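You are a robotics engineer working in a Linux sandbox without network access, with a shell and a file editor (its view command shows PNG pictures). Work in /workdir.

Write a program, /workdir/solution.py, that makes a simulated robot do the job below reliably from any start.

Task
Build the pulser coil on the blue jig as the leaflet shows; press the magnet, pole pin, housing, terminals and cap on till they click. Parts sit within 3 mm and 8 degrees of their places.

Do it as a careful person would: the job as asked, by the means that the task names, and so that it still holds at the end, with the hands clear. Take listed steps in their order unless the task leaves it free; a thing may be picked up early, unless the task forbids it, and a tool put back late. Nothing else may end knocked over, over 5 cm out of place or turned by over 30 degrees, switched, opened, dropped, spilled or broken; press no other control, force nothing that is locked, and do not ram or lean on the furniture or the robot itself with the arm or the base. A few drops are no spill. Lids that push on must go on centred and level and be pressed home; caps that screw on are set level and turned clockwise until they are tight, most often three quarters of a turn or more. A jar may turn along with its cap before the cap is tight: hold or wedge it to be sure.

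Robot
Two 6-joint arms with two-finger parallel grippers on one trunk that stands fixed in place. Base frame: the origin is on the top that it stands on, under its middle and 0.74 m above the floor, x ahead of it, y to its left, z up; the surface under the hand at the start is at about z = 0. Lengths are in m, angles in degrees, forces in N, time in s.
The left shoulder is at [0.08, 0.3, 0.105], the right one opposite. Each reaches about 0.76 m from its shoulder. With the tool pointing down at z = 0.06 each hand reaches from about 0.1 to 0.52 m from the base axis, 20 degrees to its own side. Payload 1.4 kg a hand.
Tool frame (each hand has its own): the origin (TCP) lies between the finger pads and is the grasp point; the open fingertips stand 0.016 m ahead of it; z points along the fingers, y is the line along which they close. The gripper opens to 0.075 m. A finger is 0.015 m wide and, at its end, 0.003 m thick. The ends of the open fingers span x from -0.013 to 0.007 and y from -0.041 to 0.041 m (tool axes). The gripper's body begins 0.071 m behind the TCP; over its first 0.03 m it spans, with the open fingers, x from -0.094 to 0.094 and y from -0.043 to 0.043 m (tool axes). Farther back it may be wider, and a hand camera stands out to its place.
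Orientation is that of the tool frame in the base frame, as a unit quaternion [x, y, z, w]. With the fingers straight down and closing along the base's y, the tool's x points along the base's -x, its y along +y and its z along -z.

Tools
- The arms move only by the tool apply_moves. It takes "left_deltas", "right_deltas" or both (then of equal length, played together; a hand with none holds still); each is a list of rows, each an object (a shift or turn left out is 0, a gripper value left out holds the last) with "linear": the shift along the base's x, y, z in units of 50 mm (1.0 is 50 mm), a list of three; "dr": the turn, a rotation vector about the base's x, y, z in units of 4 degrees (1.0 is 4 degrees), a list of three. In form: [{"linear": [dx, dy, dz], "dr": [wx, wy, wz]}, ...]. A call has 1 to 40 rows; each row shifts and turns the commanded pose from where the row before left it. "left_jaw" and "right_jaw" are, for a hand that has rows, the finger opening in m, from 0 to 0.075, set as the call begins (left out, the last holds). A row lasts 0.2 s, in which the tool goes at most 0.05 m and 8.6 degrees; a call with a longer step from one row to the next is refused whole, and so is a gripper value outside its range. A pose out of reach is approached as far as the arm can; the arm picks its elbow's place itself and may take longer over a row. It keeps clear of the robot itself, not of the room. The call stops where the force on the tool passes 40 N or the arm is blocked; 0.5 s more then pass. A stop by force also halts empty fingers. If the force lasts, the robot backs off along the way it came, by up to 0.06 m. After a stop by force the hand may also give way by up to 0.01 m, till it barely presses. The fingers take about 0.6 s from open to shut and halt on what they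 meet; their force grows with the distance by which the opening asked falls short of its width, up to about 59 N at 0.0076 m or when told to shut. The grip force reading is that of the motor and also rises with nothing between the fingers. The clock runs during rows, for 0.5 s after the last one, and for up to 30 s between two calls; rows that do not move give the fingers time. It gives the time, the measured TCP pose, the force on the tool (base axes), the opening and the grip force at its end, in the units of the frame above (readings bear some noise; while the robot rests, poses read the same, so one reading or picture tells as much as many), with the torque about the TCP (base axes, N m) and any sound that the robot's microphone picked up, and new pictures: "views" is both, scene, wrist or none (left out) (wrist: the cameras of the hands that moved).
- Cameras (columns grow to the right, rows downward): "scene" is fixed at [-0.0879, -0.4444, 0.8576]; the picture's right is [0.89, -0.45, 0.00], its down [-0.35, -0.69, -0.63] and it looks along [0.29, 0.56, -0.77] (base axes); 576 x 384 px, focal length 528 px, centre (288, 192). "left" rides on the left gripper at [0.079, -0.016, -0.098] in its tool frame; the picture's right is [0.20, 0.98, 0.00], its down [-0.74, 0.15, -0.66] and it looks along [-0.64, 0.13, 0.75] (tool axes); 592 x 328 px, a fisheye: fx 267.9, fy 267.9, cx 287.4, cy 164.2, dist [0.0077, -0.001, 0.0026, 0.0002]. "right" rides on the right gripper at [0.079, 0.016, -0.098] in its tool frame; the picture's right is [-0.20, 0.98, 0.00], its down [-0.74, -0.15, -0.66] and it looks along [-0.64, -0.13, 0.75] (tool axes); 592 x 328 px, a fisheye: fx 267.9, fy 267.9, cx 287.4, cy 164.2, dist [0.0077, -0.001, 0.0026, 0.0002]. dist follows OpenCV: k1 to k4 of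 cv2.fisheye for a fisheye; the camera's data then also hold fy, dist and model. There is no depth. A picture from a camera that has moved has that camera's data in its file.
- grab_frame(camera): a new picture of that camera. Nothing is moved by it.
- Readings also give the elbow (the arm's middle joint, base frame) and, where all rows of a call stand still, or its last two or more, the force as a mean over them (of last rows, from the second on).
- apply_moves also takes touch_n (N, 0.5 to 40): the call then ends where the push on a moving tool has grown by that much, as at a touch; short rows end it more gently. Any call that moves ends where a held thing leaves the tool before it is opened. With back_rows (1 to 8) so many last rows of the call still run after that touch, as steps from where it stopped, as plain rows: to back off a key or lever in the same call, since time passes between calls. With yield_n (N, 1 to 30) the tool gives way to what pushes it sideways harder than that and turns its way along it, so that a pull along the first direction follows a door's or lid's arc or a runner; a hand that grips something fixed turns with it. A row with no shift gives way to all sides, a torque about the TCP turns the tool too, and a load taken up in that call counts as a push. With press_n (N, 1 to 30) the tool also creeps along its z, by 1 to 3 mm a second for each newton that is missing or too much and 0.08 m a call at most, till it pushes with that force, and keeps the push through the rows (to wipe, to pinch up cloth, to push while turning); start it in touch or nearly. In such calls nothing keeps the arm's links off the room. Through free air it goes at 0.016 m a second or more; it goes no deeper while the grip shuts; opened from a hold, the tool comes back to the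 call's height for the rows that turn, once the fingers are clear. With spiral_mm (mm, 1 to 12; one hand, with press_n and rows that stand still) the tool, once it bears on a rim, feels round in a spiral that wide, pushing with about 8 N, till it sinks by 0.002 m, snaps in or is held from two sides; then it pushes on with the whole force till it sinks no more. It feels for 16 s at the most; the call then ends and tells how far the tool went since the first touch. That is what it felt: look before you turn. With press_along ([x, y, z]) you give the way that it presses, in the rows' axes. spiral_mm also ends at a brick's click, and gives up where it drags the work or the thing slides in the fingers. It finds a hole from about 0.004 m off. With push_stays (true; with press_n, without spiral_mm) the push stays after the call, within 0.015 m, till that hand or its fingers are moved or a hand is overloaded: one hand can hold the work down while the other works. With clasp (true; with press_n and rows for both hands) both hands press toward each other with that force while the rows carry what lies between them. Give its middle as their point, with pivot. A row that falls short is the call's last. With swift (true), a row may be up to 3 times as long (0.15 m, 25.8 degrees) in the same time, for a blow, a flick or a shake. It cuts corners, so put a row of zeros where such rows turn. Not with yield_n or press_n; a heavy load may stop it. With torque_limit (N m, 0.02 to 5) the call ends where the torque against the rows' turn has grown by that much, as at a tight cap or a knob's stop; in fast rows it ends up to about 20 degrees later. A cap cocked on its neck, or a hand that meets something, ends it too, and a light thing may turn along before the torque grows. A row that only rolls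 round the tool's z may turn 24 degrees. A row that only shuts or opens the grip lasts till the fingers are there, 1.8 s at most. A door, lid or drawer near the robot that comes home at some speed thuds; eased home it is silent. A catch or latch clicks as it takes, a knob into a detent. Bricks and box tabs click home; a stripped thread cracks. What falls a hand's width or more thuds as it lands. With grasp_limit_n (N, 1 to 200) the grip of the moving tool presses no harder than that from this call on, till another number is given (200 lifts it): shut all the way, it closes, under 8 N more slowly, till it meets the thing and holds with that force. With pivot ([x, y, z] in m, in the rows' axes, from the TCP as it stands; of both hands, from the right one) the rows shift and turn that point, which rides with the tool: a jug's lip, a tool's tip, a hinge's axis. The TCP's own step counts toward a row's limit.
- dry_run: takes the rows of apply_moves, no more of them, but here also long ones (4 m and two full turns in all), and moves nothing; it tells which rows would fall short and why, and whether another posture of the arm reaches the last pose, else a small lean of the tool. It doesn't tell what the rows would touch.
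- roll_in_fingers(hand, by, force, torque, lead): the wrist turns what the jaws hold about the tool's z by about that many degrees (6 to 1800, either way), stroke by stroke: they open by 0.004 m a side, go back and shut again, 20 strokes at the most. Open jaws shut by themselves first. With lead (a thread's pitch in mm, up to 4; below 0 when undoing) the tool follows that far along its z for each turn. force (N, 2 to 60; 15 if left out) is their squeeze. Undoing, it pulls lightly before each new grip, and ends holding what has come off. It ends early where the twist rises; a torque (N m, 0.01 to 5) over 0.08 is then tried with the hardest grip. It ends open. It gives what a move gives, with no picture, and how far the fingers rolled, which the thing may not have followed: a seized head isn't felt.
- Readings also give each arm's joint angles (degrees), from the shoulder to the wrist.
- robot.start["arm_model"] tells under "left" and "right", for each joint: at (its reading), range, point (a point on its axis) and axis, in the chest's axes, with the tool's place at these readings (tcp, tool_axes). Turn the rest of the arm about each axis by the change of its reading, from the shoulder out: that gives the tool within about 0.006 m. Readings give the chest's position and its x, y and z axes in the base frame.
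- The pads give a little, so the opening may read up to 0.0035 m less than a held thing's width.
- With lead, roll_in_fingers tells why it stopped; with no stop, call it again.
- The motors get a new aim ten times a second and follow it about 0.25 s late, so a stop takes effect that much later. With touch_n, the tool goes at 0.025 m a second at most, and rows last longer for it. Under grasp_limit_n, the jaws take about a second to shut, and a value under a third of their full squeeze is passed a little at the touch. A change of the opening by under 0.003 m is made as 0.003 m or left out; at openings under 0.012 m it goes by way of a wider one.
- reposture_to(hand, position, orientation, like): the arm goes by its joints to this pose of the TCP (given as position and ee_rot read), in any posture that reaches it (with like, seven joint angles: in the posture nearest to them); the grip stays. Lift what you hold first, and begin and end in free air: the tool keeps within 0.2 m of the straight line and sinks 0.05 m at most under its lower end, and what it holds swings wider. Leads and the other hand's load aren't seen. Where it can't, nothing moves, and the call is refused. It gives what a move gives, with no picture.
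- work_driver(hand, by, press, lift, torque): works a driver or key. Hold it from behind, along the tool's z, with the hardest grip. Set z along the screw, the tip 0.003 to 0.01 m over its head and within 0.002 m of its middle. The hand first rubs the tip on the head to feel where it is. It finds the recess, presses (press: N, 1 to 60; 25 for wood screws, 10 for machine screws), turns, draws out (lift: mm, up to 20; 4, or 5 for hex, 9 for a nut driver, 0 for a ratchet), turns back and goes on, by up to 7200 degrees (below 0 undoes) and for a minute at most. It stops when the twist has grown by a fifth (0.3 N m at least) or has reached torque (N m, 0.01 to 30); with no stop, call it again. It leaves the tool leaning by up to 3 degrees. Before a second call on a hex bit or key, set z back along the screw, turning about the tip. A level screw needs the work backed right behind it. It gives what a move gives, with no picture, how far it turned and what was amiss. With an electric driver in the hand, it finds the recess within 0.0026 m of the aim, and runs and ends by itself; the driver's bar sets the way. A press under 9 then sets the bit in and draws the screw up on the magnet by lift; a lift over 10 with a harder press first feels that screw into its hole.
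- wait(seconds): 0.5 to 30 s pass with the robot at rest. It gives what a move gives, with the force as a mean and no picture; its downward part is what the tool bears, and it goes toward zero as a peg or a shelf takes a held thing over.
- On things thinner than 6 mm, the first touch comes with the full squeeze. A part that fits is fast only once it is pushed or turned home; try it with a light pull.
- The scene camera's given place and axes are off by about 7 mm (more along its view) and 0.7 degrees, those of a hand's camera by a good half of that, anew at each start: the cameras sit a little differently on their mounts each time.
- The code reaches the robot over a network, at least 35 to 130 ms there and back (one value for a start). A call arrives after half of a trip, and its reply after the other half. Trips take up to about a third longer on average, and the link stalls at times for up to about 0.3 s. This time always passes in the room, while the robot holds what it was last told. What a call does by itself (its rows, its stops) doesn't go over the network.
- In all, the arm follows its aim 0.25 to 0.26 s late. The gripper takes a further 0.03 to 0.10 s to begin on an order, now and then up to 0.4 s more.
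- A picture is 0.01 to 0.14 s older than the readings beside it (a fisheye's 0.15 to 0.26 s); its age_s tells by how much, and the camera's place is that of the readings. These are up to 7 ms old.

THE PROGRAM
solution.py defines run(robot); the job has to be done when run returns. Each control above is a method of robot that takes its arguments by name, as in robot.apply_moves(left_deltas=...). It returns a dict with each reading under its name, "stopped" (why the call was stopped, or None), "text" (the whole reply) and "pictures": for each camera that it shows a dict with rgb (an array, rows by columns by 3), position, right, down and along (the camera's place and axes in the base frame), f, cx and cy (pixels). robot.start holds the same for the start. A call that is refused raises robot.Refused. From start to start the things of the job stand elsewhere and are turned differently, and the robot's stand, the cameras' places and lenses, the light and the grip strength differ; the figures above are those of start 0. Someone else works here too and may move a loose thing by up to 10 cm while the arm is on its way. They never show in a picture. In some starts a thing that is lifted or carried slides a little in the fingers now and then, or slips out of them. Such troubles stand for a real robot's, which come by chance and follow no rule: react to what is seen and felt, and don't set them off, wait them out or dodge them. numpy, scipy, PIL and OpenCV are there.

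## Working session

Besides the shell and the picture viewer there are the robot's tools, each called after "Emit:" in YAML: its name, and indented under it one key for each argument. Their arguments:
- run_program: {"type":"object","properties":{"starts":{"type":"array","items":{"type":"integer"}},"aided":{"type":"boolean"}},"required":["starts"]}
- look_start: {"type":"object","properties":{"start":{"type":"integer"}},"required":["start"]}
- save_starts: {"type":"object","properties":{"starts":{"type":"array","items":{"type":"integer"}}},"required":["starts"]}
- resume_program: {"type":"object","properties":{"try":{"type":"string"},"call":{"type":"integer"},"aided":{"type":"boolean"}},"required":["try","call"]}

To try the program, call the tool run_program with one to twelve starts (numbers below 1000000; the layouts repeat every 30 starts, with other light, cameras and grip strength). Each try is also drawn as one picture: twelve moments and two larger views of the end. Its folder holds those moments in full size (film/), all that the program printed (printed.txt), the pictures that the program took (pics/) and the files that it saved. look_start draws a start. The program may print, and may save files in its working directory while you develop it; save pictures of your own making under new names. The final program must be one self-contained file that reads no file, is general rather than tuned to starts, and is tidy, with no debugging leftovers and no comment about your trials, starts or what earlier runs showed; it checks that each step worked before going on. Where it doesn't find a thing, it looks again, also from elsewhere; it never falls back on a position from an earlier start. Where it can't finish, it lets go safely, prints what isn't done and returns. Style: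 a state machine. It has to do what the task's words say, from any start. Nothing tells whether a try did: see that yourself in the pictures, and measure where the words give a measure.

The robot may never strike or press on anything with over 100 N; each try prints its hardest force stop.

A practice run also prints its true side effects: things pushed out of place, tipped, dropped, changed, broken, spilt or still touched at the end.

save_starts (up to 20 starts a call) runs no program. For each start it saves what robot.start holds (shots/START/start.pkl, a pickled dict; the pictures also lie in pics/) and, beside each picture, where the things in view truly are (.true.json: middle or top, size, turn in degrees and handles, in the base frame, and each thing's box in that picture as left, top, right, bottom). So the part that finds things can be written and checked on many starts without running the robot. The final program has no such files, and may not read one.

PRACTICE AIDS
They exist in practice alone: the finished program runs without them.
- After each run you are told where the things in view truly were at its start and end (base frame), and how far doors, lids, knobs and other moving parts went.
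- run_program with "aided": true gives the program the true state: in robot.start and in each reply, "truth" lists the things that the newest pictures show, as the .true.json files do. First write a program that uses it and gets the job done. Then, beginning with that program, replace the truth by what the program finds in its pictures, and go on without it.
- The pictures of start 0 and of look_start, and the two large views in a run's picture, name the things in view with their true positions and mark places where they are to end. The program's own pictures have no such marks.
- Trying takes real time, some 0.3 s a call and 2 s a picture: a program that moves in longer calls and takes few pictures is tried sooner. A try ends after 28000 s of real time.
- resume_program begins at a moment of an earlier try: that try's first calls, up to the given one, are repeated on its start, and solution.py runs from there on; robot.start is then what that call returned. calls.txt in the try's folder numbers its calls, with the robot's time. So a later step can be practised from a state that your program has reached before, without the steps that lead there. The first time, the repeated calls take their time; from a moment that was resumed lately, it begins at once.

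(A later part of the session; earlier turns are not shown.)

```bash
cd /workdir && ls && ls src dev && wc -l src/*
```

```text
bak
dev
pics
runs
shots
solution.py
src
start0
tmp
dev:
aid.py
base.py
build.py
cam.py
d
data.py
e1.py
e2.py
e3.py
fake.py
fit.py
hooks.py
pe.py
q
r
replay.py
rl.py
s
show.py
slides
sub.py
tr
u2.py
ut.py
x.py

src:
a_geometry.py
b_vision.py
c_things.py
d_belief.py
e_arm.py
f_cell.py
g_find.py
h_plan.py
i_job.py
  160 src/a_geometry.py
  321 src/b_vision.py
  126 src/c_things.py
  109 src/d_belief.py
  212 src/e_arm.py
  151 src/f_cell.py
  288 src/g_find.py
  152 src/h_plan.py
  435 src/i_job.py
 1954 total
```

```bash
cd /workdir && cat src/a_geometry.py src/b_vision.py
```

```text
"""Build the pulser coil on the blue jig.

The leaflet's order is: bracket, magnet, pole pin, bobbin, housing, two terminals, cap.
Every thing is known by its shape. The edges of these shapes are fitted to the pictures, and
one Kalman filter turns the fits into the true places of the hands, the jig and the parts.
A state machine (class Job, at the end) takes each part from the bench to its seat.
"""
from contextlib import suppress
from copy import copy
from dataclasses import dataclass, replace
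from enum import Enum, auto
from functools import cached_property, lru_cache
from itertools import islice, product

import cv2
import numpy as np
from scipy.linalg import block_diag
from scipy.spatial import ConvexHull
from scipy.spatial.transform import Rotation

MM = 0.001
DEG = np.pi / 180
AHEAD, ACROSS, UP = np.eye(3)


# ------------------------------------------------------------------------------- geometry

def unit(v):
    return v / np.maximum(norm(v), 1e-12)[..., None]


def norm(v):
    return np.sqrt(np.einsum("...i,...i", v, v))


def turn(vector):
    return cv2.Rodrigues(np.array(vector, float))[0]


def turn_vector(matrix):
    return Rotation.from_matrix(matrix).as_rotvec()


def turn_between(a, b):
    """The least turn that takes direction a to direction b, as a rotation vector."""
    axis = np.cross(a, b)
    return unit(axis) * np.arctan2(norm(axis), np.dot(a, b))


def bearing(v):
    return np.arctan2(v[1], v[0])


def towards(angle):
    return np.array([np.cos(angle), np.sin(angle), 0])


def wrapped(angle):
    return (angle + np.pi) % (2 * np.pi) - np.pi


def tilt_of(a):
    return np.arccos(np.clip(a[2, 2], -1, 1))


def pose(position=(0, 0, 0), rotation=np.eye(3)):
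    out = np.eye(4)
    out[:3, :3], out[:3, 3] = rotation, position
    return out


def inverse(a):
    return pose(-a[:3, :3].T @ a[:3, 3], a[:3, :3].T)


def apply(a, points):
    return np.asarray(points) @ a[:3, :3].T + a[:3, 3]


def gap(a, b):
    """The shift and the turn (six numbers) that take pose a to pose b."""
    return np.concatenate([b[:3, 3] - a[:3, 3], turn_vector(b[:3, :3] @ a[:3, :3].T)])


def shifted(a, step):
    """Pose a after a shift (three numbers) or a shift and a turn about its origin (six)."""
    rotation = a[:3, :3] if len(step) == 3 else turn(step[3:]) @ a[:3, :3]
    return pose(a[:3, 3] + step[:3], rotation)


def turned_over(a):
    return a @ np.diag([1, -1, -1, 1])


def hand_pose(position, heading, lean=0.0):
    """Fingers down, the camera facing along heading, the fingertips leaning that way by lean."""
    return pose(position, turn(UP * heading) @ turn(ACROSS * (np.pi - lean)))


def spread(shift_mm, turn_deg):
    """Standard deviations of a pose; each argument is one number or three."""
    return np.r_[np.broadcast_to(shift_mm, 3) * MM, np.broadcast_to(turn_deg, 3) * DEG]


class Chain:
    """The kinematics of one arm."""

    MOVING = [0, 1, 3, 4, 5, 6]

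    def __init__(self, model, chest):
        at, limits, points, axes = (np.array(model[key], float)[self.MOVING]
                                    for key in ("at", "range", "point", "axis"))
        self.rest, self.limits = at * DEG, limits * DEG
        self.points, self.axes = points + chest, unit(axes)
        self.foot = self.points[0] * [1, 1, 0]
        self.tool = pose(np.add(model["tcp"], chest),
                         turn(turn_vector(np.transpose(model["tool_axes"]))))

    def links(self, joints):
        frames = [np.eye(4)]
        for point, axis, angle in zip(self.points, self.axes, joints - self.rest):
            rotation = turn(axis * angle)
            frames.append(frames[-1] @ pose(point - rotation @ point, rotation))
        return np.array(frames[1:])

    def forward(self, joints):
        return self.links(joints)[-1] @ self.tool

    def motion(self, joints):
        """The tool's pose and, a row for each joint, how that joint shifts and turns it."""
        frames = self.links(joints)
        tool = frames[-1] @ self.tool
        axes = np.einsum("nij,nj->ni", frames[:, :3, :3], self.axes)
        points = np.einsum("nij,nj->ni", frames[:, :3, :3], self.points) + frames[:, :3, 3]
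        return tool, np.hstack([np.cross(axes, tool[:3, 3] - points), axes])

    def solve(self, goal, seed=None):
        """Joint angles for a tool pose, regardless of the joints' ranges; None if out of reach."""
        if seed is None:
            out = bearing(goal[:3, 3] - self.foot)
            roll = wrapped(bearing(goal[:3, 1]) - out - np.pi / 2)
            seed = [out * np.sign(self.axes[0, 2]), *self.rest[1:5], roll * np.sign(self.axes[5, 2])]
        joints = np.array(seed, float)
        for _ in range(16):
            tool, rates = self.motion(joints)
            error = gap(tool, goal)
            if np.abs(error).max() < 1e-6:
                return joints
            step = np.linalg.solve(rates @ rates.T + 1e-6 * np.eye(6), rates @ error)
            joints += step * min(1, 0.5 / np.abs(step).max())
        return None

    def room(self, joints):
        """How far the joints are from their nearest end; below zero if beyond it."""
        if joints is None:
            return -1.0
        return min((joints - self.limits[:, 0]).min(), (self.limits[:, 1] - joints).min(),
                   (joints[2] - 25 * DEG) / 3)


# --------------------------------------------------------------------- pictures and shapes

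RUN = 5  # edge samples that are judged together
SLOPE_UNIT = 100  # slopes of pictures are kept as whole numbers

# Hues, as log(red / green) and log(blue / green) less those of the bench, and how much they vary.
HUES = {"bench": (0, 0, 0.14), "wood": (0.35, -0.14, 0.13), "blue": (-0.21, 0.55, 0.28),
        "red": (1.35, 0.03, 0.5), "green": (-0.64, -0.43, 0.38), "grey": (0.2, 0.12, 0.15)}


class View:
    """One picture, with its lens and the camera's pose."""

    def __init__(self, picture):
        self.rgb = np.asarray(picture["rgb"])
        self.focal = np.array([picture["f"], picture.get("fy", picture["f"])])
        self.centre = np.array([picture["cx"], picture["cy"]]) - 0.5
        self.fisheye = np.r_[picture["dist"][::-1], 1] if picture.get("model") == "fisheye" else None
        axes = np.transpose([picture["right"], picture["down"], picture["along"]])
        self.pose = pose(picture["position"], turn(turn_vector(axes)))
        self.blockers = []

    def in_blue(self):
        """The same view with only the blueness of each pixel, which shading hardly changes."""
        logs, view = np.log(np.float32(self.rgb) + 8), copy(self)
        view.rgb = np.clip(logs[..., 2] - logs[..., :2].mean(-1), 0, 0.5) * 200
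        view.slopes, view.soft_slopes = image_slopes(view.rgb, 0.8), image_slopes(view.rgb, 1.8)
        return view

    @cached_property
    def evened(self):
        """The same view with its shadows lifted, so that faint edges show in them."""
        lifted, view = 150 * np.log(np.float32(self.rgb) + 25), copy(self)
        view.slopes, view.soft_slopes = image_slopes(lifted, 0.6), image_slopes(lifted, 1.2)
        return view

    @cached_property
    def paints(self):
        """For each paint, how much each pixel looks like it. Steel mirrors what is around it,
        so it shows only by edges that run in all directions."""
        red, green, blue = cv2.split(np.log(cv2.GaussianBlur(np.float32(self.rgb), (0, 0), 0.8) + 6))
        hue, light = np.dstack([red - green, blue - green]), (red + green + blue) / 3
        near = hue[:len(hue) // 2:4, ::4].reshape(-1, 2)
        usual = (-0.17, -0.16)
        hue -= np.median([usual, *near[norm(near - usual) < 0.16]], axis=0)
        paints = {name: 1 / (1 + (norm(hue - np.float32((a, b))) / far) ** 6) for name, (a, b, far) in HUES.items()}
        bench = paints["bench"][::4, ::4] ** 2 + 1e-4
        around = cv2.GaussianBlur(light[::4, ::4] * bench, (0, 0), 10) / cv2.GaussianBlur(bench, (0, 0), 10)
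        lighter = light - cv2.resize(around, light.shape[::-1])
        paints["white"] = paints["grey"] * np.clip(lighter / 0.35, 0, 1)
        paints["black"] = paints["grey"] ** 0.5 * np.clip(0.7 * paints["grey"] - lighter / 0.35, 0, 1)
        dx, dy = np.float32(self.evened.slopes) / SLOPE_UNIT
        xx, xy, yy = (cv2.GaussianBlur((a * b).sum(-1), (0, 0), 3) for a, b in ((dx, dx), (dx, dy), (dy, dy)))
        least = np.maximum(0.47 * (xx + yy) - np.hypot((xx - yy) / 2, xy), 0)
        paints["steel"] = least / (least + 40)
        return {name: np.uint8(255 * image) for name, image in paints.items()}

    @cached_property
    def slopes(self):
        return image_slopes(self.rgb, 0.6)

    @cached_property
    def soft_slopes(self):
        return image_slopes(self.rgb, 1.2)

    def pixels(self, local):
        """Pixels of points in the camera's frame."""
        if self.fisheye is None:
            return local[..., :2] / local[..., 2:] * self.focal + self.centre
        off = np.maximum(norm(local[..., :2])[..., None], 1e-9)
        angle = np.arctan2(off, local[..., 2:])
        radius = angle * np.polyval(self.fisheye, angle ** 2)
        return local[..., :2] / off * radius * self.focal + self.centre

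    def project(self, points):
        return self.pixels(apply(inverse(self.pose), points))

    def shows(self, pixels):
        inside = ((pixels > 3) & (pixels < np.array(self.rgb.shape[1::-1]) - 4)).all(-1)
        return inside & (self.fisheye is None or norm(pixels - self.centre) < 1.04 * self.focal[0])

    def sees(self, points):
        """The pixels of points in the room, and how well each is seen: 0 if not at all."""
        local = apply(inverse(self.pose), points)
        pixels = self.pixels(local)
        seen = self.shows(pixels)
        for shape, where, _ in self.blockers:
            back = inverse(where)
            seen[seen] = ~shape.hides(back[:3, 3], apply(back, local[seen]), 4 * MM)
        return pixels.astype(np.float32), seen * (0.25 / np.maximum(norm(local), 0.18)) ** 3

    def rays(self, pixels):
        flat = (np.asarray(pixels, float) - self.centre) / self.focal
        off = np.maximum(norm(flat)[..., None], 1e-9)
        angle = np.arctan(off)
        if self.fisheye is not None:
            for _ in range(4):
                angle = off / np.polyval(self.fisheye, angle ** 2)
        return np.concatenate([flat / off * np.sin(angle), np.cos(angle)], -1) @ self.pose[:3, :3].T

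    def on_level(self, pixels, height):
        """Where the rays of these pixels meet a level plane."""
        rays = self.rays(pixels)
        return self.pose[:3, 3] + rays * (height - self.pose[2, 3]) / np.minimum(rays[..., 2:], -0.01)


def image_slopes(image, blur):
    smooth = cv2.GaussianBlur(np.float32(image), (0, 0), blur) * SLOPE_UNIT / 2
    return [np.int16(cv2.Sobel(smooth, -1, dx, 1 - dx, ksize=1)) for dx in (1, 0)]


class Shape:
    """A rigid thing: convex solids and the edges that a camera can see of it. Sizes are in mm,
    heights count from its foot, and its origin lies at half its height."""

    def __init__(self, height=0.0, pitch=2.5):
        self.height, self.pitch = height * MM, pitch
        self.solids, self.corners = [], np.zeros((0, 3))
        self.points = self.steps = self.outward = np.zeros((0, RUN, 3))
        self.radius = np.zeros((0, RUN, 1))
        self.creased = np.zeros(0, bool)

    def _metres(self, corners):
        return np.asarray(corners, float) * MM - UP * self.height / 2

    def _wire(self, corners, radius, outward, creased=True):
        def runs(a):
            return ((a[1:] + a[:-1]) / 2).reshape(-1, RUN, a.shape[1])
        corners = self._metres(corners)
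        count = len(corners) // RUN
        self.points = np.r_[self.points, runs(corners)]
        self.steps = np.r_[self.steps, np.diff(corners, axis=0).reshape(-1, RUN, 3)]
        self.outward = np.r_[self.outward, unit(runs(np.broadcast_to(outward, corners.shape)))]
        self.radius = np.r_[self.radius, runs(np.linspace(*np.broadcast_to(radius, 2), len(corners))[:, None] * MM)]
        self.creased = np.r_[self.creased, np.full(count, creased)]
        return self

    def line(self, a, b, radius=0.0, outward=(0, 0, 0), creased=True):
        count = max(1, round(norm(np.subtract(b, a)) / self.pitch))
        return self._wire(np.linspace(a, b, count * RUN + 1), radius, outward, creased)

    def circle(self, width, z, x=0.0, bevel=0.0, facing=1):
        angle = np.linspace(0, 2 * np.pi, max(6, round(np.pi * width / self.pitch)) * RUN + 1)
        out = np.c_[np.cos(angle), np.sin(angle), 0 * angle]
        return self._wire(out * (width / 2 - bevel) + [x, 0, z - facing * bevel], bevel, out + facing * UP)

    def solid(self, corners):
        self.corners = np.r_[self.corners, self._metres(corners)]
        planes = ConvexHull(self._metres(corners)).equations
        planes = planes[np.unique(planes.round(6), axis=0, return_index=True)[1]]
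        self.solids.append(planes + [0, 0, 0, 0.03 * MM])
        return self

    def block(self, length, width, low, high, x=0.0, bevel=0.0, creased=True):
        signs = np.array(list(product((-1, 1), repeat=3)))
        middle, half = np.array([x, 0, (low + high) / 2]), np.array([length, width, high - low]) / 2
        for p, q in product(signs, signs):
            if (q - p).sum() == 2 and (q >= p).all():
                self.line(middle + p * (half - bevel), middle + q * (half - bevel), bevel, p + q, creased)
        return self.solid(middle + signs * (half - 0.3 * bevel))

    def drum(self, width, low, high, bevel=0.0):
        """A cylinder or, with two widths, a cone."""
        widths = np.broadcast_to(width, 2)
        self.circle(widths[0], low, 0, bevel, -1).circle(widths[1], high, 0, bevel)
        for side in (-1, 1):
            self.line((0, 0, low + bevel), (0, 0, high - bevel), side * widths / 2)
        return self.solid([towards(a) * (w / 2 - 0.3 * bevel) + UP * z for a in np.arange(16) * np.pi / 8
                           for w, z in zip(widths, (low + 0.3 * bevel, high - 0.3 * bevel))])

    def contour(self, eye):
        """The edges as seen from eye, and which of them can show at all. A rounded edge shows
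        where the line of sight grazes it, or else as a crease."""
        side = unit(np.cross(self.steps, self.points - eye))
        lean = (side * self.outward).sum(-1, keepdims=True)
        crease = (np.abs(lean) < 0.707) & self.outward.any(-1, keepdims=True)
        way = np.where(crease, self.outward, np.where(lean < 0, -side, side))
        return self.points + way * self.radius, self.creased[:, None] | ~crease[..., 0]

    def distance(self, points, margin=0.0, upward=1.0):
        """About how far these points lie outside of it; a gap above it counts upward times."""
        flat = np.reshape(points, (-1, 3)).T
        gaps = [((planes[:, :3] @ flat + planes[:, 3:] - margin) * np.where(planes[:, 2:3] > 0.99, upward, 1)).max(0)
                for planes in self.solids]
        return np.min(gaps, axis=0).reshape(np.shape(points)[:-1])

    def lowest(self, place):
        return apply(place, self.corners)[:, 2].min()

    def hides(self, eye, points, margin=0.0):
        rays = np.ascontiguousarray((points - eye).reshape(-1, 3).T, np.float32)
        hidden = np.zeros(rays.shape[1], bool)
        for planes in self.solids:
            outside = planes[:, :3] @ eye + planes[:, 3] - margin + 1e-12
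            nearness = np.float32(-planes[:, :3] / outside[:, None]) @ rays  # over 1 where a ray crosses a plane
            hidden |= nearness[outside > 0].min(0, initial=np.inf) > nearness[outside < 0].max(0, initial=1)
        return hidden.reshape(points.shape[:-1])


class Outline:
    """The visible edges of a shape at a place in a camera's frame."""

    def __init__(self, view, shape, place, blockers):
        eye = inverse(place)[:3, 3]
        points, seen = shape.contour(eye)
        seen &= ~shape.hides(eye, points)
        whole = seen.all(1).sum()
        local = apply(place, points)
        for other, where, margin in blockers:
            back = inverse(where)
            seen[seen] = ~other.hides(back[:3, 3], apply(back, local[seen]), margin)
        at = view.pixels(local)
        keep = (seen & view.shows(at)).all(1)
        self.view, self.points, self.at = view, points[keep], at[keep]
        self.share = keep.sum() / whole
        along = view.pixels(apply(place, self.points + shape.steps[keep] / 100)) - self.at
        self.length = norm(along).sum(1) * 100
        self.normal = unit(along[..., ::-1] * [1, -1]).astype(np.float32)

    def contrast(self, slopes, offsets, method):
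        """The colour step across each run of edge samples, at each offset."""
        spots = np.float32(self.at[:, :, None]) + np.float32(offsets)
        flat = spots.reshape(-1, spots.shape[2], 2)
        total = sum(self.normal[:, None, :, k] @ np.float32(cv2.remap(image, flat, None, method)).reshape(len(spots), RUN, -1)
                    for k, image in enumerate(slopes))
        return norm(total.reshape(len(spots), spots.shape[2], -1)) / (RUN * SLOPE_UNIT)

    def nearest_edges(self, reach):
        """For each run: how many pixels away the picture has an edge, and how strong it is."""
        far = np.ceil(reach * 2.5 + 0.5)
        steps = np.arange(-far, far + 0.1, 0.5)
        power = self.contrast(self.view.slopes, self.normal[:, :, None] * steps[:, None], cv2.INTER_CUBIC)
        a, b, c = power[:, :-2], power[:, 1:-1], power[:, 2:]
        merit = ((b >= a) & (b > c)) * np.sqrt(b) * np.exp(-0.5 * (steps[1:-1] / reach) ** 2)
        best = np.arange(len(merit)), merit.argmax(1)
        a, b, c, found = a[best], b[best], c[best], merit[best] > 0
        offset = steps[1:-1][best[1]] + 0.25 * (a - c) / np.minimum(a - 2 * b + c, -1e-6)
        return offset * found, b * found

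    def rates(self, place, ways):
        """By how many pixels each run moves across itself for each way of moving the shape."""
        moved = np.array([apply(shifted(place, way * 1e-4), self.points) for way in ways])
        return ((self.view.pixels(moved) - self.at) * self.normal).sum(-1).mean(-1).T * 1e4

    def sweep(self, shifts):
        """How well the outline lies on edges when it is slid over the picture."""
        power = self.contrast(self.view.soft_slopes, shifts, cv2.INTER_LINEAR)
        return self.length @ (power / (power + 6)) / self.length.sum()


@dataclass
class Match:
    """A shape fitted to a picture."""

    place: np.ndarray
    certainty: np.ndarray  # information matrix, in units of the expected spread
    score: float  # share of the visible outline that lies on edges
    share: float  # share of the outline that is visible
    surprise: float  # squared distance from the expected place, in standard deviations

    @property
    def merit(self):
        return self.score - 0.002 * self.surprise


def refine(view, shape, expected, ways, start, blockers, reaches=(2, 1.4, 1, 0.8, 0.8)):
    """Pull a shape's outline onto the nearest edges. The rows of ways span its expected spread."""
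    place = start
    for reach in reaches:
        outline = Outline(view, shape, place, blockers)
        if len(outline.at) < 5:
            return None
        offset, power = outline.nearest_edges(reach)
        rates = outline.rates(place, ways)
        off = np.linalg.solve(ways.T, gap(expected, place))
        crisp = power ** 2 / (power ** 2 + 25)
        step = np.zeros(6)
        for scale in (1.0, 0.8, 0.7):
            agree = crisp / (1 + ((offset - rates @ step) / (scale * reach)) ** 2) ** 1.5
            weight = agree * np.minimum(outline.length / 6, 1.5) / 0.35 ** 2
            certainty = rates.T @ (rates * weight[:, None])
            step = np.linalg.solve(certainty + np.eye(6), rates.T @ (weight * offset) - off)
        place = shifted(place, step @ ways)
    score = outline.length @ agree / outline.length.sum()
    return Match(place, certainty, score, outline.share, ((off + step) ** 2).sum())


def match(view, shape, expected, ways, blockers):
    """Find a shape near where it is expected: slide some likely outlines over the picture and
    refine the best of them. None if it isn't in view."""
    outline = Outline(view, shape, expected, blockers)
    if len(outline.at) < 5:
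        return None
    middle = outline.points.mean((0, 1))
    spot = view.pixels(apply(expected, middle))
    slide = np.array([view.pixels(apply(shifted(expected, way * 1e-4), middle)) - spot for way in ways]) * 1e4
    undo = np.linalg.pinv(slide)
    reach = np.clip(3 * norm(slide.T).max(), 3, 50)
    steps = np.linspace(-reach, reach, 2 * int(min(reach, 8 + reach / 3)) + 1)
    shifts = np.array(list(product(steps, steps)))
    shifts = shifts[norm(shifts) <= reach]

    # The other ways change the outline's form; those that matter are tried in steps.
    reform = np.eye(6) - slide @ undo
    _, sizes, mixes = np.linalg.svd(outline.rates(expected, reform @ ways), full_matrices=False)
    counts = np.minimum(sizes[:3] / np.sqrt(len(outline.at)), (3, 1, 1)).astype(int)
    starts = []
    for amounts in product(*(np.arange(-n, n + 1) * 2 / (n + 0.5) for n in counts)):
        mix = np.array(amounts) @ mixes[:3] @ reform
        outline = Outline(view, shape, shifted(expected, mix @ ways), blockers)
        if len(outline.at) >= 5:
            offs = mix + shifts @ undo
            scores = outline.sweep(shifts) - 0.002 * (offs ** 2).sum(1)
            starts.append((scores.max(), shifted(expected, offs[scores.argmax()] @ ways)))
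    starts = [start for _, start in sorted(starts, key=lambda s: -s[0])[:3]]
    reaches = (3, 2.4) * (len(starts) > 1) + (1.8, 1.4, 1, 0.8, 0.8)
    found = [refine(view, shape, expected, ways, start, blockers, reaches) for start in starts]
    found.append(refine(view, shape, expected, ways, expected, blockers))
    return max(filter(None, found), key=lambda m: m.merit, default=None)
```

```bash
cd /workdir && cat src/c_things.py src/d_belief.py src/e_arm.py
```

```text
# ------------------------------------------------------------------------------ the things

JIG_TOP = 16 * MM
BOARD_TOP = 9 * MM
FINGERTIP = np.array([[6.3, 0, 15.8], [-6.9, 0, 15.2]]) * MM  # its two corners, in tool axes


def jig_shape():
    """The blue block, its two pins and the strap that bolts it down."""
    shape = Shape(pitch=4).block(104.4, 64.4, -16, 0, bevel=1.5, creased=False)
    for end in (-1, 1):
        shape.solid(list(product((end * 32, end * 36), (-2, 2), (0, 9))))
        shape.solid(list(product((end * 59, end * 68), (-4.5, 4.5), (-13, -9))))
    return shape.solid(list(product((-75, 75), (-13, 13), (-16, -13))))


def board_shape(length, sockets=()):
    shape = Shape(pitch=6).block(length, 130, -9, 0)
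    for y in sockets:
        shape.solid([towards(a) * 6.5 + (50, y, z) for a in np.arange(8) * np.pi / 4 for z in (0, 9)])
    return shape


def bracket_shape():
    shape = Shape(12).block(82, 17.5, 0, 2).block(45.1, 29.1, 2, 7, bevel=0.6)
    shape.drum(20.5, 7, 12).circle(15, 12)
    for end in (-1, 1):
        shape.circle(6.2, 2, end * 34.1).block(7, 23.4, 6.4, 12, end * 16.2, bevel=0.6)
    return shape


def pin_shape():
    return Shape(25).drum(14, 0, 3).drum(6.9, 3, 23).drum((6.9, 5.1), 23, 25)


def bobbin_shape():
    return Shape(13).drum(22, 0, 0.8).drum(19.2, 0.8, 12.2).drum(22, 12.2, 13).circle(7.5, 13)


def terminal_shape():
    return Shape(25).drum(11, 7, 18, bevel=0.5).drum((1.9, 3.6), 0, 3).drum(3.6, 3, 8).drum(3.2, 17, 25, bevel=0.4)


def housing_shape():
    shape = Shape(30.4).block(45, 29, 0, 30.4).circle(8.1, 30.4)
    for end in (-1, 1):
        shape.circle(4.1, 30.4, end * 15.5)
        shape.line((-21, end * 13, 0), (21, end * 13, 0)).line((end * 21, -13, 0), (end * 21, 13, 0))
    return shape


@lru_cache(maxsize=32)
def finger_shape(opening):
    """Both fingers in tool axes, at an opening in mm."""
    shape = Shape(pitch=4)
    for side in (-1, 1):
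        def corners(*points):
            return [(x, side * (opening / 2 - 0.1 + out), z) for x, out, z in points]
        edge = corners((-41, 1.65, -25), (-6.9, 0, 14.2), (6.3, 0, 15), (6.3, 2.9, 15),
                       (6.5, 7.6, -12.1), (6.5, 17.6, -36))
        for a, b in zip(edge, edge[1:]):
            shape.line(a, b)
        shape.solid(edge[:5] + corners((6.5, 0, -25), (-30, 7, -12)))
        shape.solid(corners((6.5, 0, -12.1), (6.5, 7.6, -12.1), (-29, 1.7, -12.1), (-29, 7, -12.1),
                            (6.5, 2, -62), (6.5, 28, -62), (-72, 3.5, -62), (-72, 20, -62)))
    return shape.solid(list(product((-94, 7), (-66, 66), (-100, -58))))


@dataclass(eq=False)
class Kind:
    """A kind of part. Lengths are given in mm and kept in m."""

    name: str
    shape: Shape
    paint: str
    chance: float  # how well its outline may fit other things
    size: tuple  # length and width where the fingers hold it
    bare: float  # how much of it stays below the fingertips
    seat: float  # height of its foot above the jig, once it is home
    travel: float  # how far it slides from the rim of its seat until it is home
    tipped: tuple = (90,)  # the other ways it can lie, as turns about its x in degrees
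    clicks: bool = True

    def __post_init__(self):
        self.size = np.broadcast_to(self.size, 2) * MM
        self.bare, self.seat, self.travel = self.bare * MM, self.seat * MM, self.travel * MM
        self.height, self.round = self.shape.height, self.size[0] == self.size[1]
        self.radius = norm(self.shape.corners).max()
        self.guided = self.travel > 4 * MM  # whether it can be felt to sink into its seat

    @cached_property
    def rests(self):
        """All the ways it can lie on a level surface."""
        rests = []
        for tilt in (0, *self.tipped):
            span = 2 * np.pi if tilt % 180 else np.pi * (not self.round)
            headings = np.linspace(0, span, int(span * self.radius / (5 * MM)) + 1, endpoint=False)
            rests += [turn(UP * heading) @ turn(AHEAD * tilt * DEG) for heading in headings]
        return rests


JIG = jig_shape()
RIG = Shape(pitch=50).block(105, 400, 0, 115)
BOARDS = board_shape(200), board_shape(160, sockets=(-30, 30))
BRACKET = Kind("bracket", bracket_shape(), "white", chance=0.4,
               size=(45, 29), bare=2.3, seat=0, travel=9, tipped=(180,), clicks=False)
MAGNET = Kind("magnet", Shape(10).drum(14, 0, 10, bevel=0.6), "black", chance=0.54,
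              size=14, bare=5.8, seat=7, travel=5)
PIN = Kind("pole pin", pin_shape(), "steel", chance=0.5,
           size=7, bare=9, seat=17, travel=0, tipped=(100,))
BOBBIN = Kind("bobbin", bobbin_shape(), "white", chance=0.45,
              size=22, bare=1.5, seat=20, travel=22, clicks=False)
HOUSING = Kind("housing", housing_shape(), "black", chance=0.46,
               size=(45, 29), bare=15, seat=7, travel=26, tipped=(90, 180))
TERMINAL = Kind("terminal", terminal_shape(), "green", chance=0.35,
                size=11, bare=9.5, seat=30.4, travel=7)
CAP = Kind("cap", Shape(12).drum(14, 0, 12, bevel=0.5).circle(7.4, 0), "red", chance=0.35,
           size=14, bare=4, seat=39, travel=3, tipped=(90, 180))

# The leaflet's steps: a kind of part, and where it goes along the jig.
STEPS = [(BRACKET, 0), (MAGNET, 0), (PIN, 0), (BOBBIN, 0), (HOUSING, 0),
         (TERMINAL, 15.5 * MM), (TERMINAL, -15.5 * MM), (CAP, 0)]
REVERSIBLE = [MAGNET, TERMINAL]  # their two ends look alike
PLAINEST_FIRST = [CAP, TERMINAL, BRACKET, HOUSING, BOBBIN, MAGNET, PIN]


# ------------------------------------------------------------------- where things truly are

class Belief:
    """A Kalman filter over named groups of six small unknowns."""

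    def __init__(self):
        self.slots, self.scales = {}, {}
        self.mean, self.cov = np.zeros(0), np.zeros((0, 0))

    def __getitem__(self, key):
        return self.mean[self.slots[key]]

    def state(self):
        return self.mean.copy(), self.cov.copy()

    def restore(self, state):
        self.mean, self.cov = (each.copy() for each in state)

    def reset(self, key, scale):
        if key not in self.slots:
            self.slots[key] = np.arange(6) + len(self.mean)
            self.mean, self.cov = np.r_[self.mean, np.zeros(6)], block_diag(self.cov, np.zeros((6, 6)))
        self.scales[key] = scale
        self.fade(key, 0.0)

    def fade(self, key, keep):
        """Forget part of what is known of a group."""
        slot, keep = self.slots[key], np.broadcast_to(keep, 6)
        self.mean[slot] *= keep
        self.cov[slot] *= keep[:, None]
        self.cov[:, slot] *= keep
        self.loosen(key, self.scales[key] * np.sqrt(1 - keep ** 2))

    def loosen(self, key, scale):
        self.cov[self.slots[key], self.slots[key]] += scale ** 2

    def rates(self, where, keys):
        """How the pose where() changes with the unknowns of these groups."""
        now, rates = where(), np.zeros((6, len(self.mean)))
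        for index in np.concatenate([self.slots[key] for key in set(keys)]):
            self.mean[index] += 1e-6
            rates[:, index] = gap(now, where()) * 1e6
            self.mean[index] -= 1e-6
        return rates

    def correct(self, rates, before, after, change):
        """Take in that a quantity with these rates went from covariance before to after."""
        gain = np.linalg.solve(before, rates @ self.cov).T
        self.mean += gain @ change
        self.cov -= gain @ (before - after) @ gain.T
        self.cov = (self.cov + self.cov.T) / 2

    def measure(self, rates, error, scale):
        before = rates @ self.cov @ rates.T + np.diag(np.square(scale))
        self.correct(rates, before, 0 * before, error)


class Thing:
    """Something whose pose is known more or less, in the room or on a carrier."""

    def __init__(self, belief, place, scale, shape=None, carrier=None, kind=None):
        self.belief, self.shape, self.kind = belief, shape, kind
        self.put(place, scale, carrier)

    def put(self, place, scale, carrier=None):
        self.place, self.carrier = place, carrier
        self.belief.reset(self, scale)

    @property
    def keys(self):
        return [self] + (self.carrier.keys if self.carrier else [])

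    def local(self):
        return shifted(self.place, self.belief[self])

    def pose(self):
        return self.carrier.pose() @ self.local() if self.carrier else self.local()

    @property
    def position(self):
        return self.pose()[:3, 3]

    def distance(self, points, *options):
        return self.shape.distance(apply(inverse(self.pose()), points), *options)

    def find(self, camera, view, others, least):
        """Look for it in a camera's picture and, if that share of its outline shows, learn from it."""
        def where():
            return inverse(camera.pose()) @ self.pose()

        expected = where()
        rates = self.belief.rates(where, camera.keys + self.keys)
        ray, size = expected[:3, 3], np.ptp(self.shape.points, axis=(0, 1)).max()
        blur = norm(ray) / view.focal[0] * 0.15
        depth = (2.5 if size > 0.04 else 14) * blur / size  # a small thing's size and tilt in a picture are deceptive
        noise = block_diag(np.eye(3) * blur ** 2 + np.outer(ray, ray) * depth ** 2, np.eye(3) * (1.6 * depth) ** 2)
        before = rates @ self.belief.cov @ rates.T + noise
        ways = np.linalg.cholesky(before).T
        back, line = inverse(camera.pose()), np.linspace(camera.position, self.position, 20)
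        blockers = [(other.shape, back @ other.pose(), 0.6 * MM if other.carrier and other.carrier is camera.carrier else -0.3 * MM)
                    for other in others if other is not self and other.distance(line).min() < 0.7 * size]
        found = match(view, self.shape, expected, ways, blockers + view.blockers)
        if not found or found.score < least or found.surprise > 60:
            return None
        after = ways.T @ np.linalg.solve(found.certainty + np.eye(6), ways)
        self.belief.correct(rates, before, after, gap(expected, found.place))
        return found


# -------------------------------------------------------------------------------- the arms

class Setback(Exception):
    """A step didn't work out."""


class Link:
    """The robot, its latest reply, and how many parts it has heard click home and not pop out."""

    def __init__(self, robot):
        self.robot, self.reply, self.clicks = robot, robot.start, 0

    def call(self, control, **arguments):
        try:
            reply = getattr(self.robot, control)(**arguments)
        except self.robot.Refused as refusal:
            raise Setback(f"the robot refused: {refusal}") from refusal
        heard = " ".join(line for line in reply["text"].splitlines() if line.startswith("heard"))
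        self.clicks += heard.count("snap") - heard.count("pop")
        if control in ("apply_moves", "reposture_to"):
            self.reply = reply
        return reply


class Arm:
    """One arm. Its methods take and give true poses; only aim and reading are the motors' own."""

    PLAY = np.array([0.15, 0.04, 0.04, 0.2, 0.15, 0.15]) * DEG
    STIFFNESS = np.array([80, 80, 80, 10, 10, 10])  # N m for each radian

    def __init__(self, name, link, belief):
        self.name, self.link, self.belief = name, link, belief
        self.chain = Chain(link.reply["arm_model"][name], np.array(link.reply["chest position"]))
        self.side = np.sign(self.chain.foot[1])
        self.keys = self.offsets, self.play, self.bend = [(name, k) for k in ("offsets", "play", "bend")]
        belief.reset(self.offsets, np.array([1.2, 1.0, 1.2, 2.5, 1.2, 3.0]) * DEG)
        belief.reset(self.play, self.PLAY)
        belief.reset(self.bend, spread(1.5, 0.4))
        self.aim, self.give, self.stopped = self.reading, 0.0, False
        self.joints = self.chain.solve(self.reading)
        mount = inverse(self.reading) @ View(link.reply["pictures"][name]).pose
        self.camera = Thing(belief, mount, spread(3.2, 0.25), carrier=self)
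        self.fingers = Thing(belief, np.eye(4), spread(0.01, 0.01), self.finger_shape(), self)
        self.held = None

    def value(self, what):
        return np.array(self.link.reply[f"{self.name}_{what}"])

    @property
    def reading(self):
        return pose(self.value("position"), Rotation.from_quat(self.value("ee_rot")).as_matrix())

    @property
    def opening(self):
        return float(self.value("gripper_width"))

    @property
    def force(self):
        return self.value("ft_force")

    def finger_shape(self):
        return finger_shape(round(self.opening / MM, 1))

    def points(self):
        return hand_points(round(self.opening / MM), round(self.opening / MM))

    def pose(self):
        joints = self.joints + self.belief[self.offsets] + self.belief[self.play]
        return shifted(shifted(self.chain.forward(joints), self.belief[self.bend]), UP * self.give)

    def motor_joints(self, goal):
        joints = self.chain.solve(shifted(goal, -self.belief[self.bend]))
        return None if joints is None else joints - self.belief[self.offsets] - self.belief[self.play]

    def room(self, goal):
        return self.chain.room(self.motor_joints(goal))

    def within_reach(self, goal):
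        """The goal, leaning away from the shoulder as little as the joints need."""
        axis = np.cross(unit((goal[:3, 3] - self.chain.foot) * [1, 1, 0]), UP)
        for lean in np.arange(0, 60, 2) * DEG:
            leaning = shifted(goal, np.r_[0, 0, 0, axis * lean])
            if self.room(leaning) > 2.5 * DEG:
                return leaning
        raise Setback(f"the {self.name} hand can't reach {goal[:3, 3].round(3)}")

    def aim_for(self, goal):
        joints = self.motor_joints(goal)
        if self.chain.room(joints) < 0:
            raise Setback(f"the {self.name} hand can't reach {goal[:3, 3].round(3)}")
        return self.chain.forward(joints)

    def rows(self, aims, pace):
        """The steps that lead through these aims, at most pace a row."""
        steps, last = [], self.aim
        for aim in aims:
            step = gap(last, aim)
            count = int(max(norm(step[:3]) / pace, norm(step[3:]) / (8 * DEG))) + 1
            steps += [step / count] * count
            last = aim
        return steps

    def deltas(self, steps):
        return {f"{self.name}_deltas": [{"linear": (s[:3] / 0.05).tolist(), "dr": (s[3:] / (4 * DEG)).tolist()}
                                        for s in steps]}

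    def send(self, aims, pace=0.03, rest=0, jaw=None, **options):
        """Lead the motors through these aims."""
        steps = self.rows(aims, pace) + [np.zeros(6)] * rest
        if jaw is not None:
            options[f"{self.name}_jaw"] = float(np.clip(jaw, 0, 0.075))
        for first in range(0, len(steps), 40):
            reply = self.drive("apply_moves", **self.deltas(steps[first:first + 40]), **options)
            if reply["stopped"] or "out of reach" in reply["text"] or "now the measured" in reply["text"]:
                self.aim, self.give, self.stopped = self.reading, 0.0, True
                raise Setback(f"the {self.name} arm was stopped")
        self.aim = [self.aim, *aims][-1]
        self.give = np.interp(self.lag / MM, (3, 8, 45), (0, 0.7, 2.6)) * MM  # of the links, unseen by the motors

    def drive(self, control, **arguments):
        """The farther the joints go, the less still holds of their play and the links' bend."""
        before, reply = self.reading, self.link.call(control, **arguments)
        joints = self.chain.solve(self.reading, self.value("joint angles")[Chain.MOVING] * DEG)
        moved = gap(before, self.reading)
        way = norm(moved[:3]) + 0.15 * norm(moved[3:])
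        self.belief.fade(self.play, np.exp(-0.005 - way / 0.06 - np.abs(joints - self.joints) / (1.5 * DEG)))
        self.belief.fade(self.bend, np.exp(-way / 0.5))
        self.joints = joints
        self.fingers.shape = self.finger_shape()
        return reply

    def move(self, goals, **options):
        self.send([self.aim_for(goal) for goal in goals], **options)

    def nudge(self, step, **options):
        self.send([shifted(self.aim, step)], **options)

    def settle(self, goal, within, tries=6):
        """Creep up to a nearby goal against the joints' friction."""
        for _ in range(tries):
            error = gap(self.pose(), goal)
            if norm(error[:3]) < within and norm(error[3:]) < 0.8 * DEG:
                return
            self.nudge(error * np.repeat([0.8, 0.5], 3), pace=0.004, rest=1)

    @property
    def lag(self):
        """How far the motors aim below the tool; it tells how hard the hand bears down."""
        return self.reading[2, 3] - self.aim[2, 3]

    def lower(self, most):
        """Go down, by this much at most, till the hand bears lightly on something."""
        lowest = self.reading[2, 3] - most
        while self.reading[2, 3] > lowest:
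            before = self.reading[2, 3]
            self.nudge(-UP * (7.5 * MM - min(self.lag, 5.5 * MM)), pace=0.002)
            if before - self.reading[2, 3] < 0.8 * MM:
                return True
        return False

    def push(self, joints, point, force):
        """Aim the soft joints beyond these angles, so that the hand presses straight down at point."""
        load = -UP * force
        torques = self.chain.motion(joints)[1] @ np.r_[load, np.cross(point - self.pose()[:3, 3], load)]
        self.send([self.chain.forward(joints + torques / self.STIFFNESS)], pace=0.004, rest=1)

    def set_jaw(self, opening):
        self.send([], rest=3, jaw=opening)

    def lift(self, height):
        """Go straight up. After a stop only a move by the joints tells the motors' aim again."""
        goal = self.within_reach(shifted(self.pose(), UP * height))
        if self.stopped:
            with suppress(Setback):
                aim = self.aim_for(goal)
                self.drive("reposture_to", hand=self.name, like=self.value("joint angles").tolist(),
                           position=aim[:3, 3].tolist(), orientation=Rotation.from_matrix(aim[:3, :3]).as_quat().tolist())
                self.stopped = bool(self.link.reply["stopped"])
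                self.aim = self.reading if self.stopped else aim
        self.move([goal], pace=0.006)

    def route(self, goal, height, tucked=False):
        """Poses that lead straight up, round the shoulder at this height, and down to the goal.
        Tucked, the arm swings where it is shorter."""
        def polar(a):
            out = (a[:3, 3] - self.chain.foot)[:2]
            twist = turn_vector(hand_pose(0 * UP, bearing(out))[:3, :3].T @ a[:3, :3])
            return np.r_[bearing(out), norm(out), a[2, 3], twist]

        def cartesian(p):
            position = self.chain.foot + [p[1] * np.cos(p[0]), p[1] * np.sin(p[0]), p[2]]
            return hand_pose(position, p[0]) @ pose(rotation=turn(p[3:]))

        corners = np.array([polar(a) for a in (self.pose(), self.pose(), goal, goal)])
        corners[1:3, 2] = np.maximum(corners[1:3, 2], height)
        if tucked:
            near, far = sorted(corners[1:3], key=lambda corner: corner[1])
            corners = np.insert(corners, 2, np.r_[far[0], near[1], far[2:]], axis=0)
        poses = []
        for a, b in zip(corners, corners[1:]):
            count = int(np.ceil(norm((b - a) * [0.3, 1, 1, 0.2, 0.2, 0.2]) / 0.026))
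            poses += [cartesian(p) for p in np.linspace(a, b, count + 1)[1:]]
        return [self.within_reach(a) for a in poses[:-1]] + [goal]

    def may_reach(self, goal):
        """Whether the robot's own check lets the arm go there without meeting itself."""
        route = self.route(goal, 0.1)
        aims = [self.aim] + [self.aim_for(a) for a in route[::-len(route) // 40][::-1]]
        reply = self.link.call("dry_run", **self.deltas([gap(a, b) for a, b in zip(aims, aims[1:])]))
        return "short by" not in reply["text"]
```

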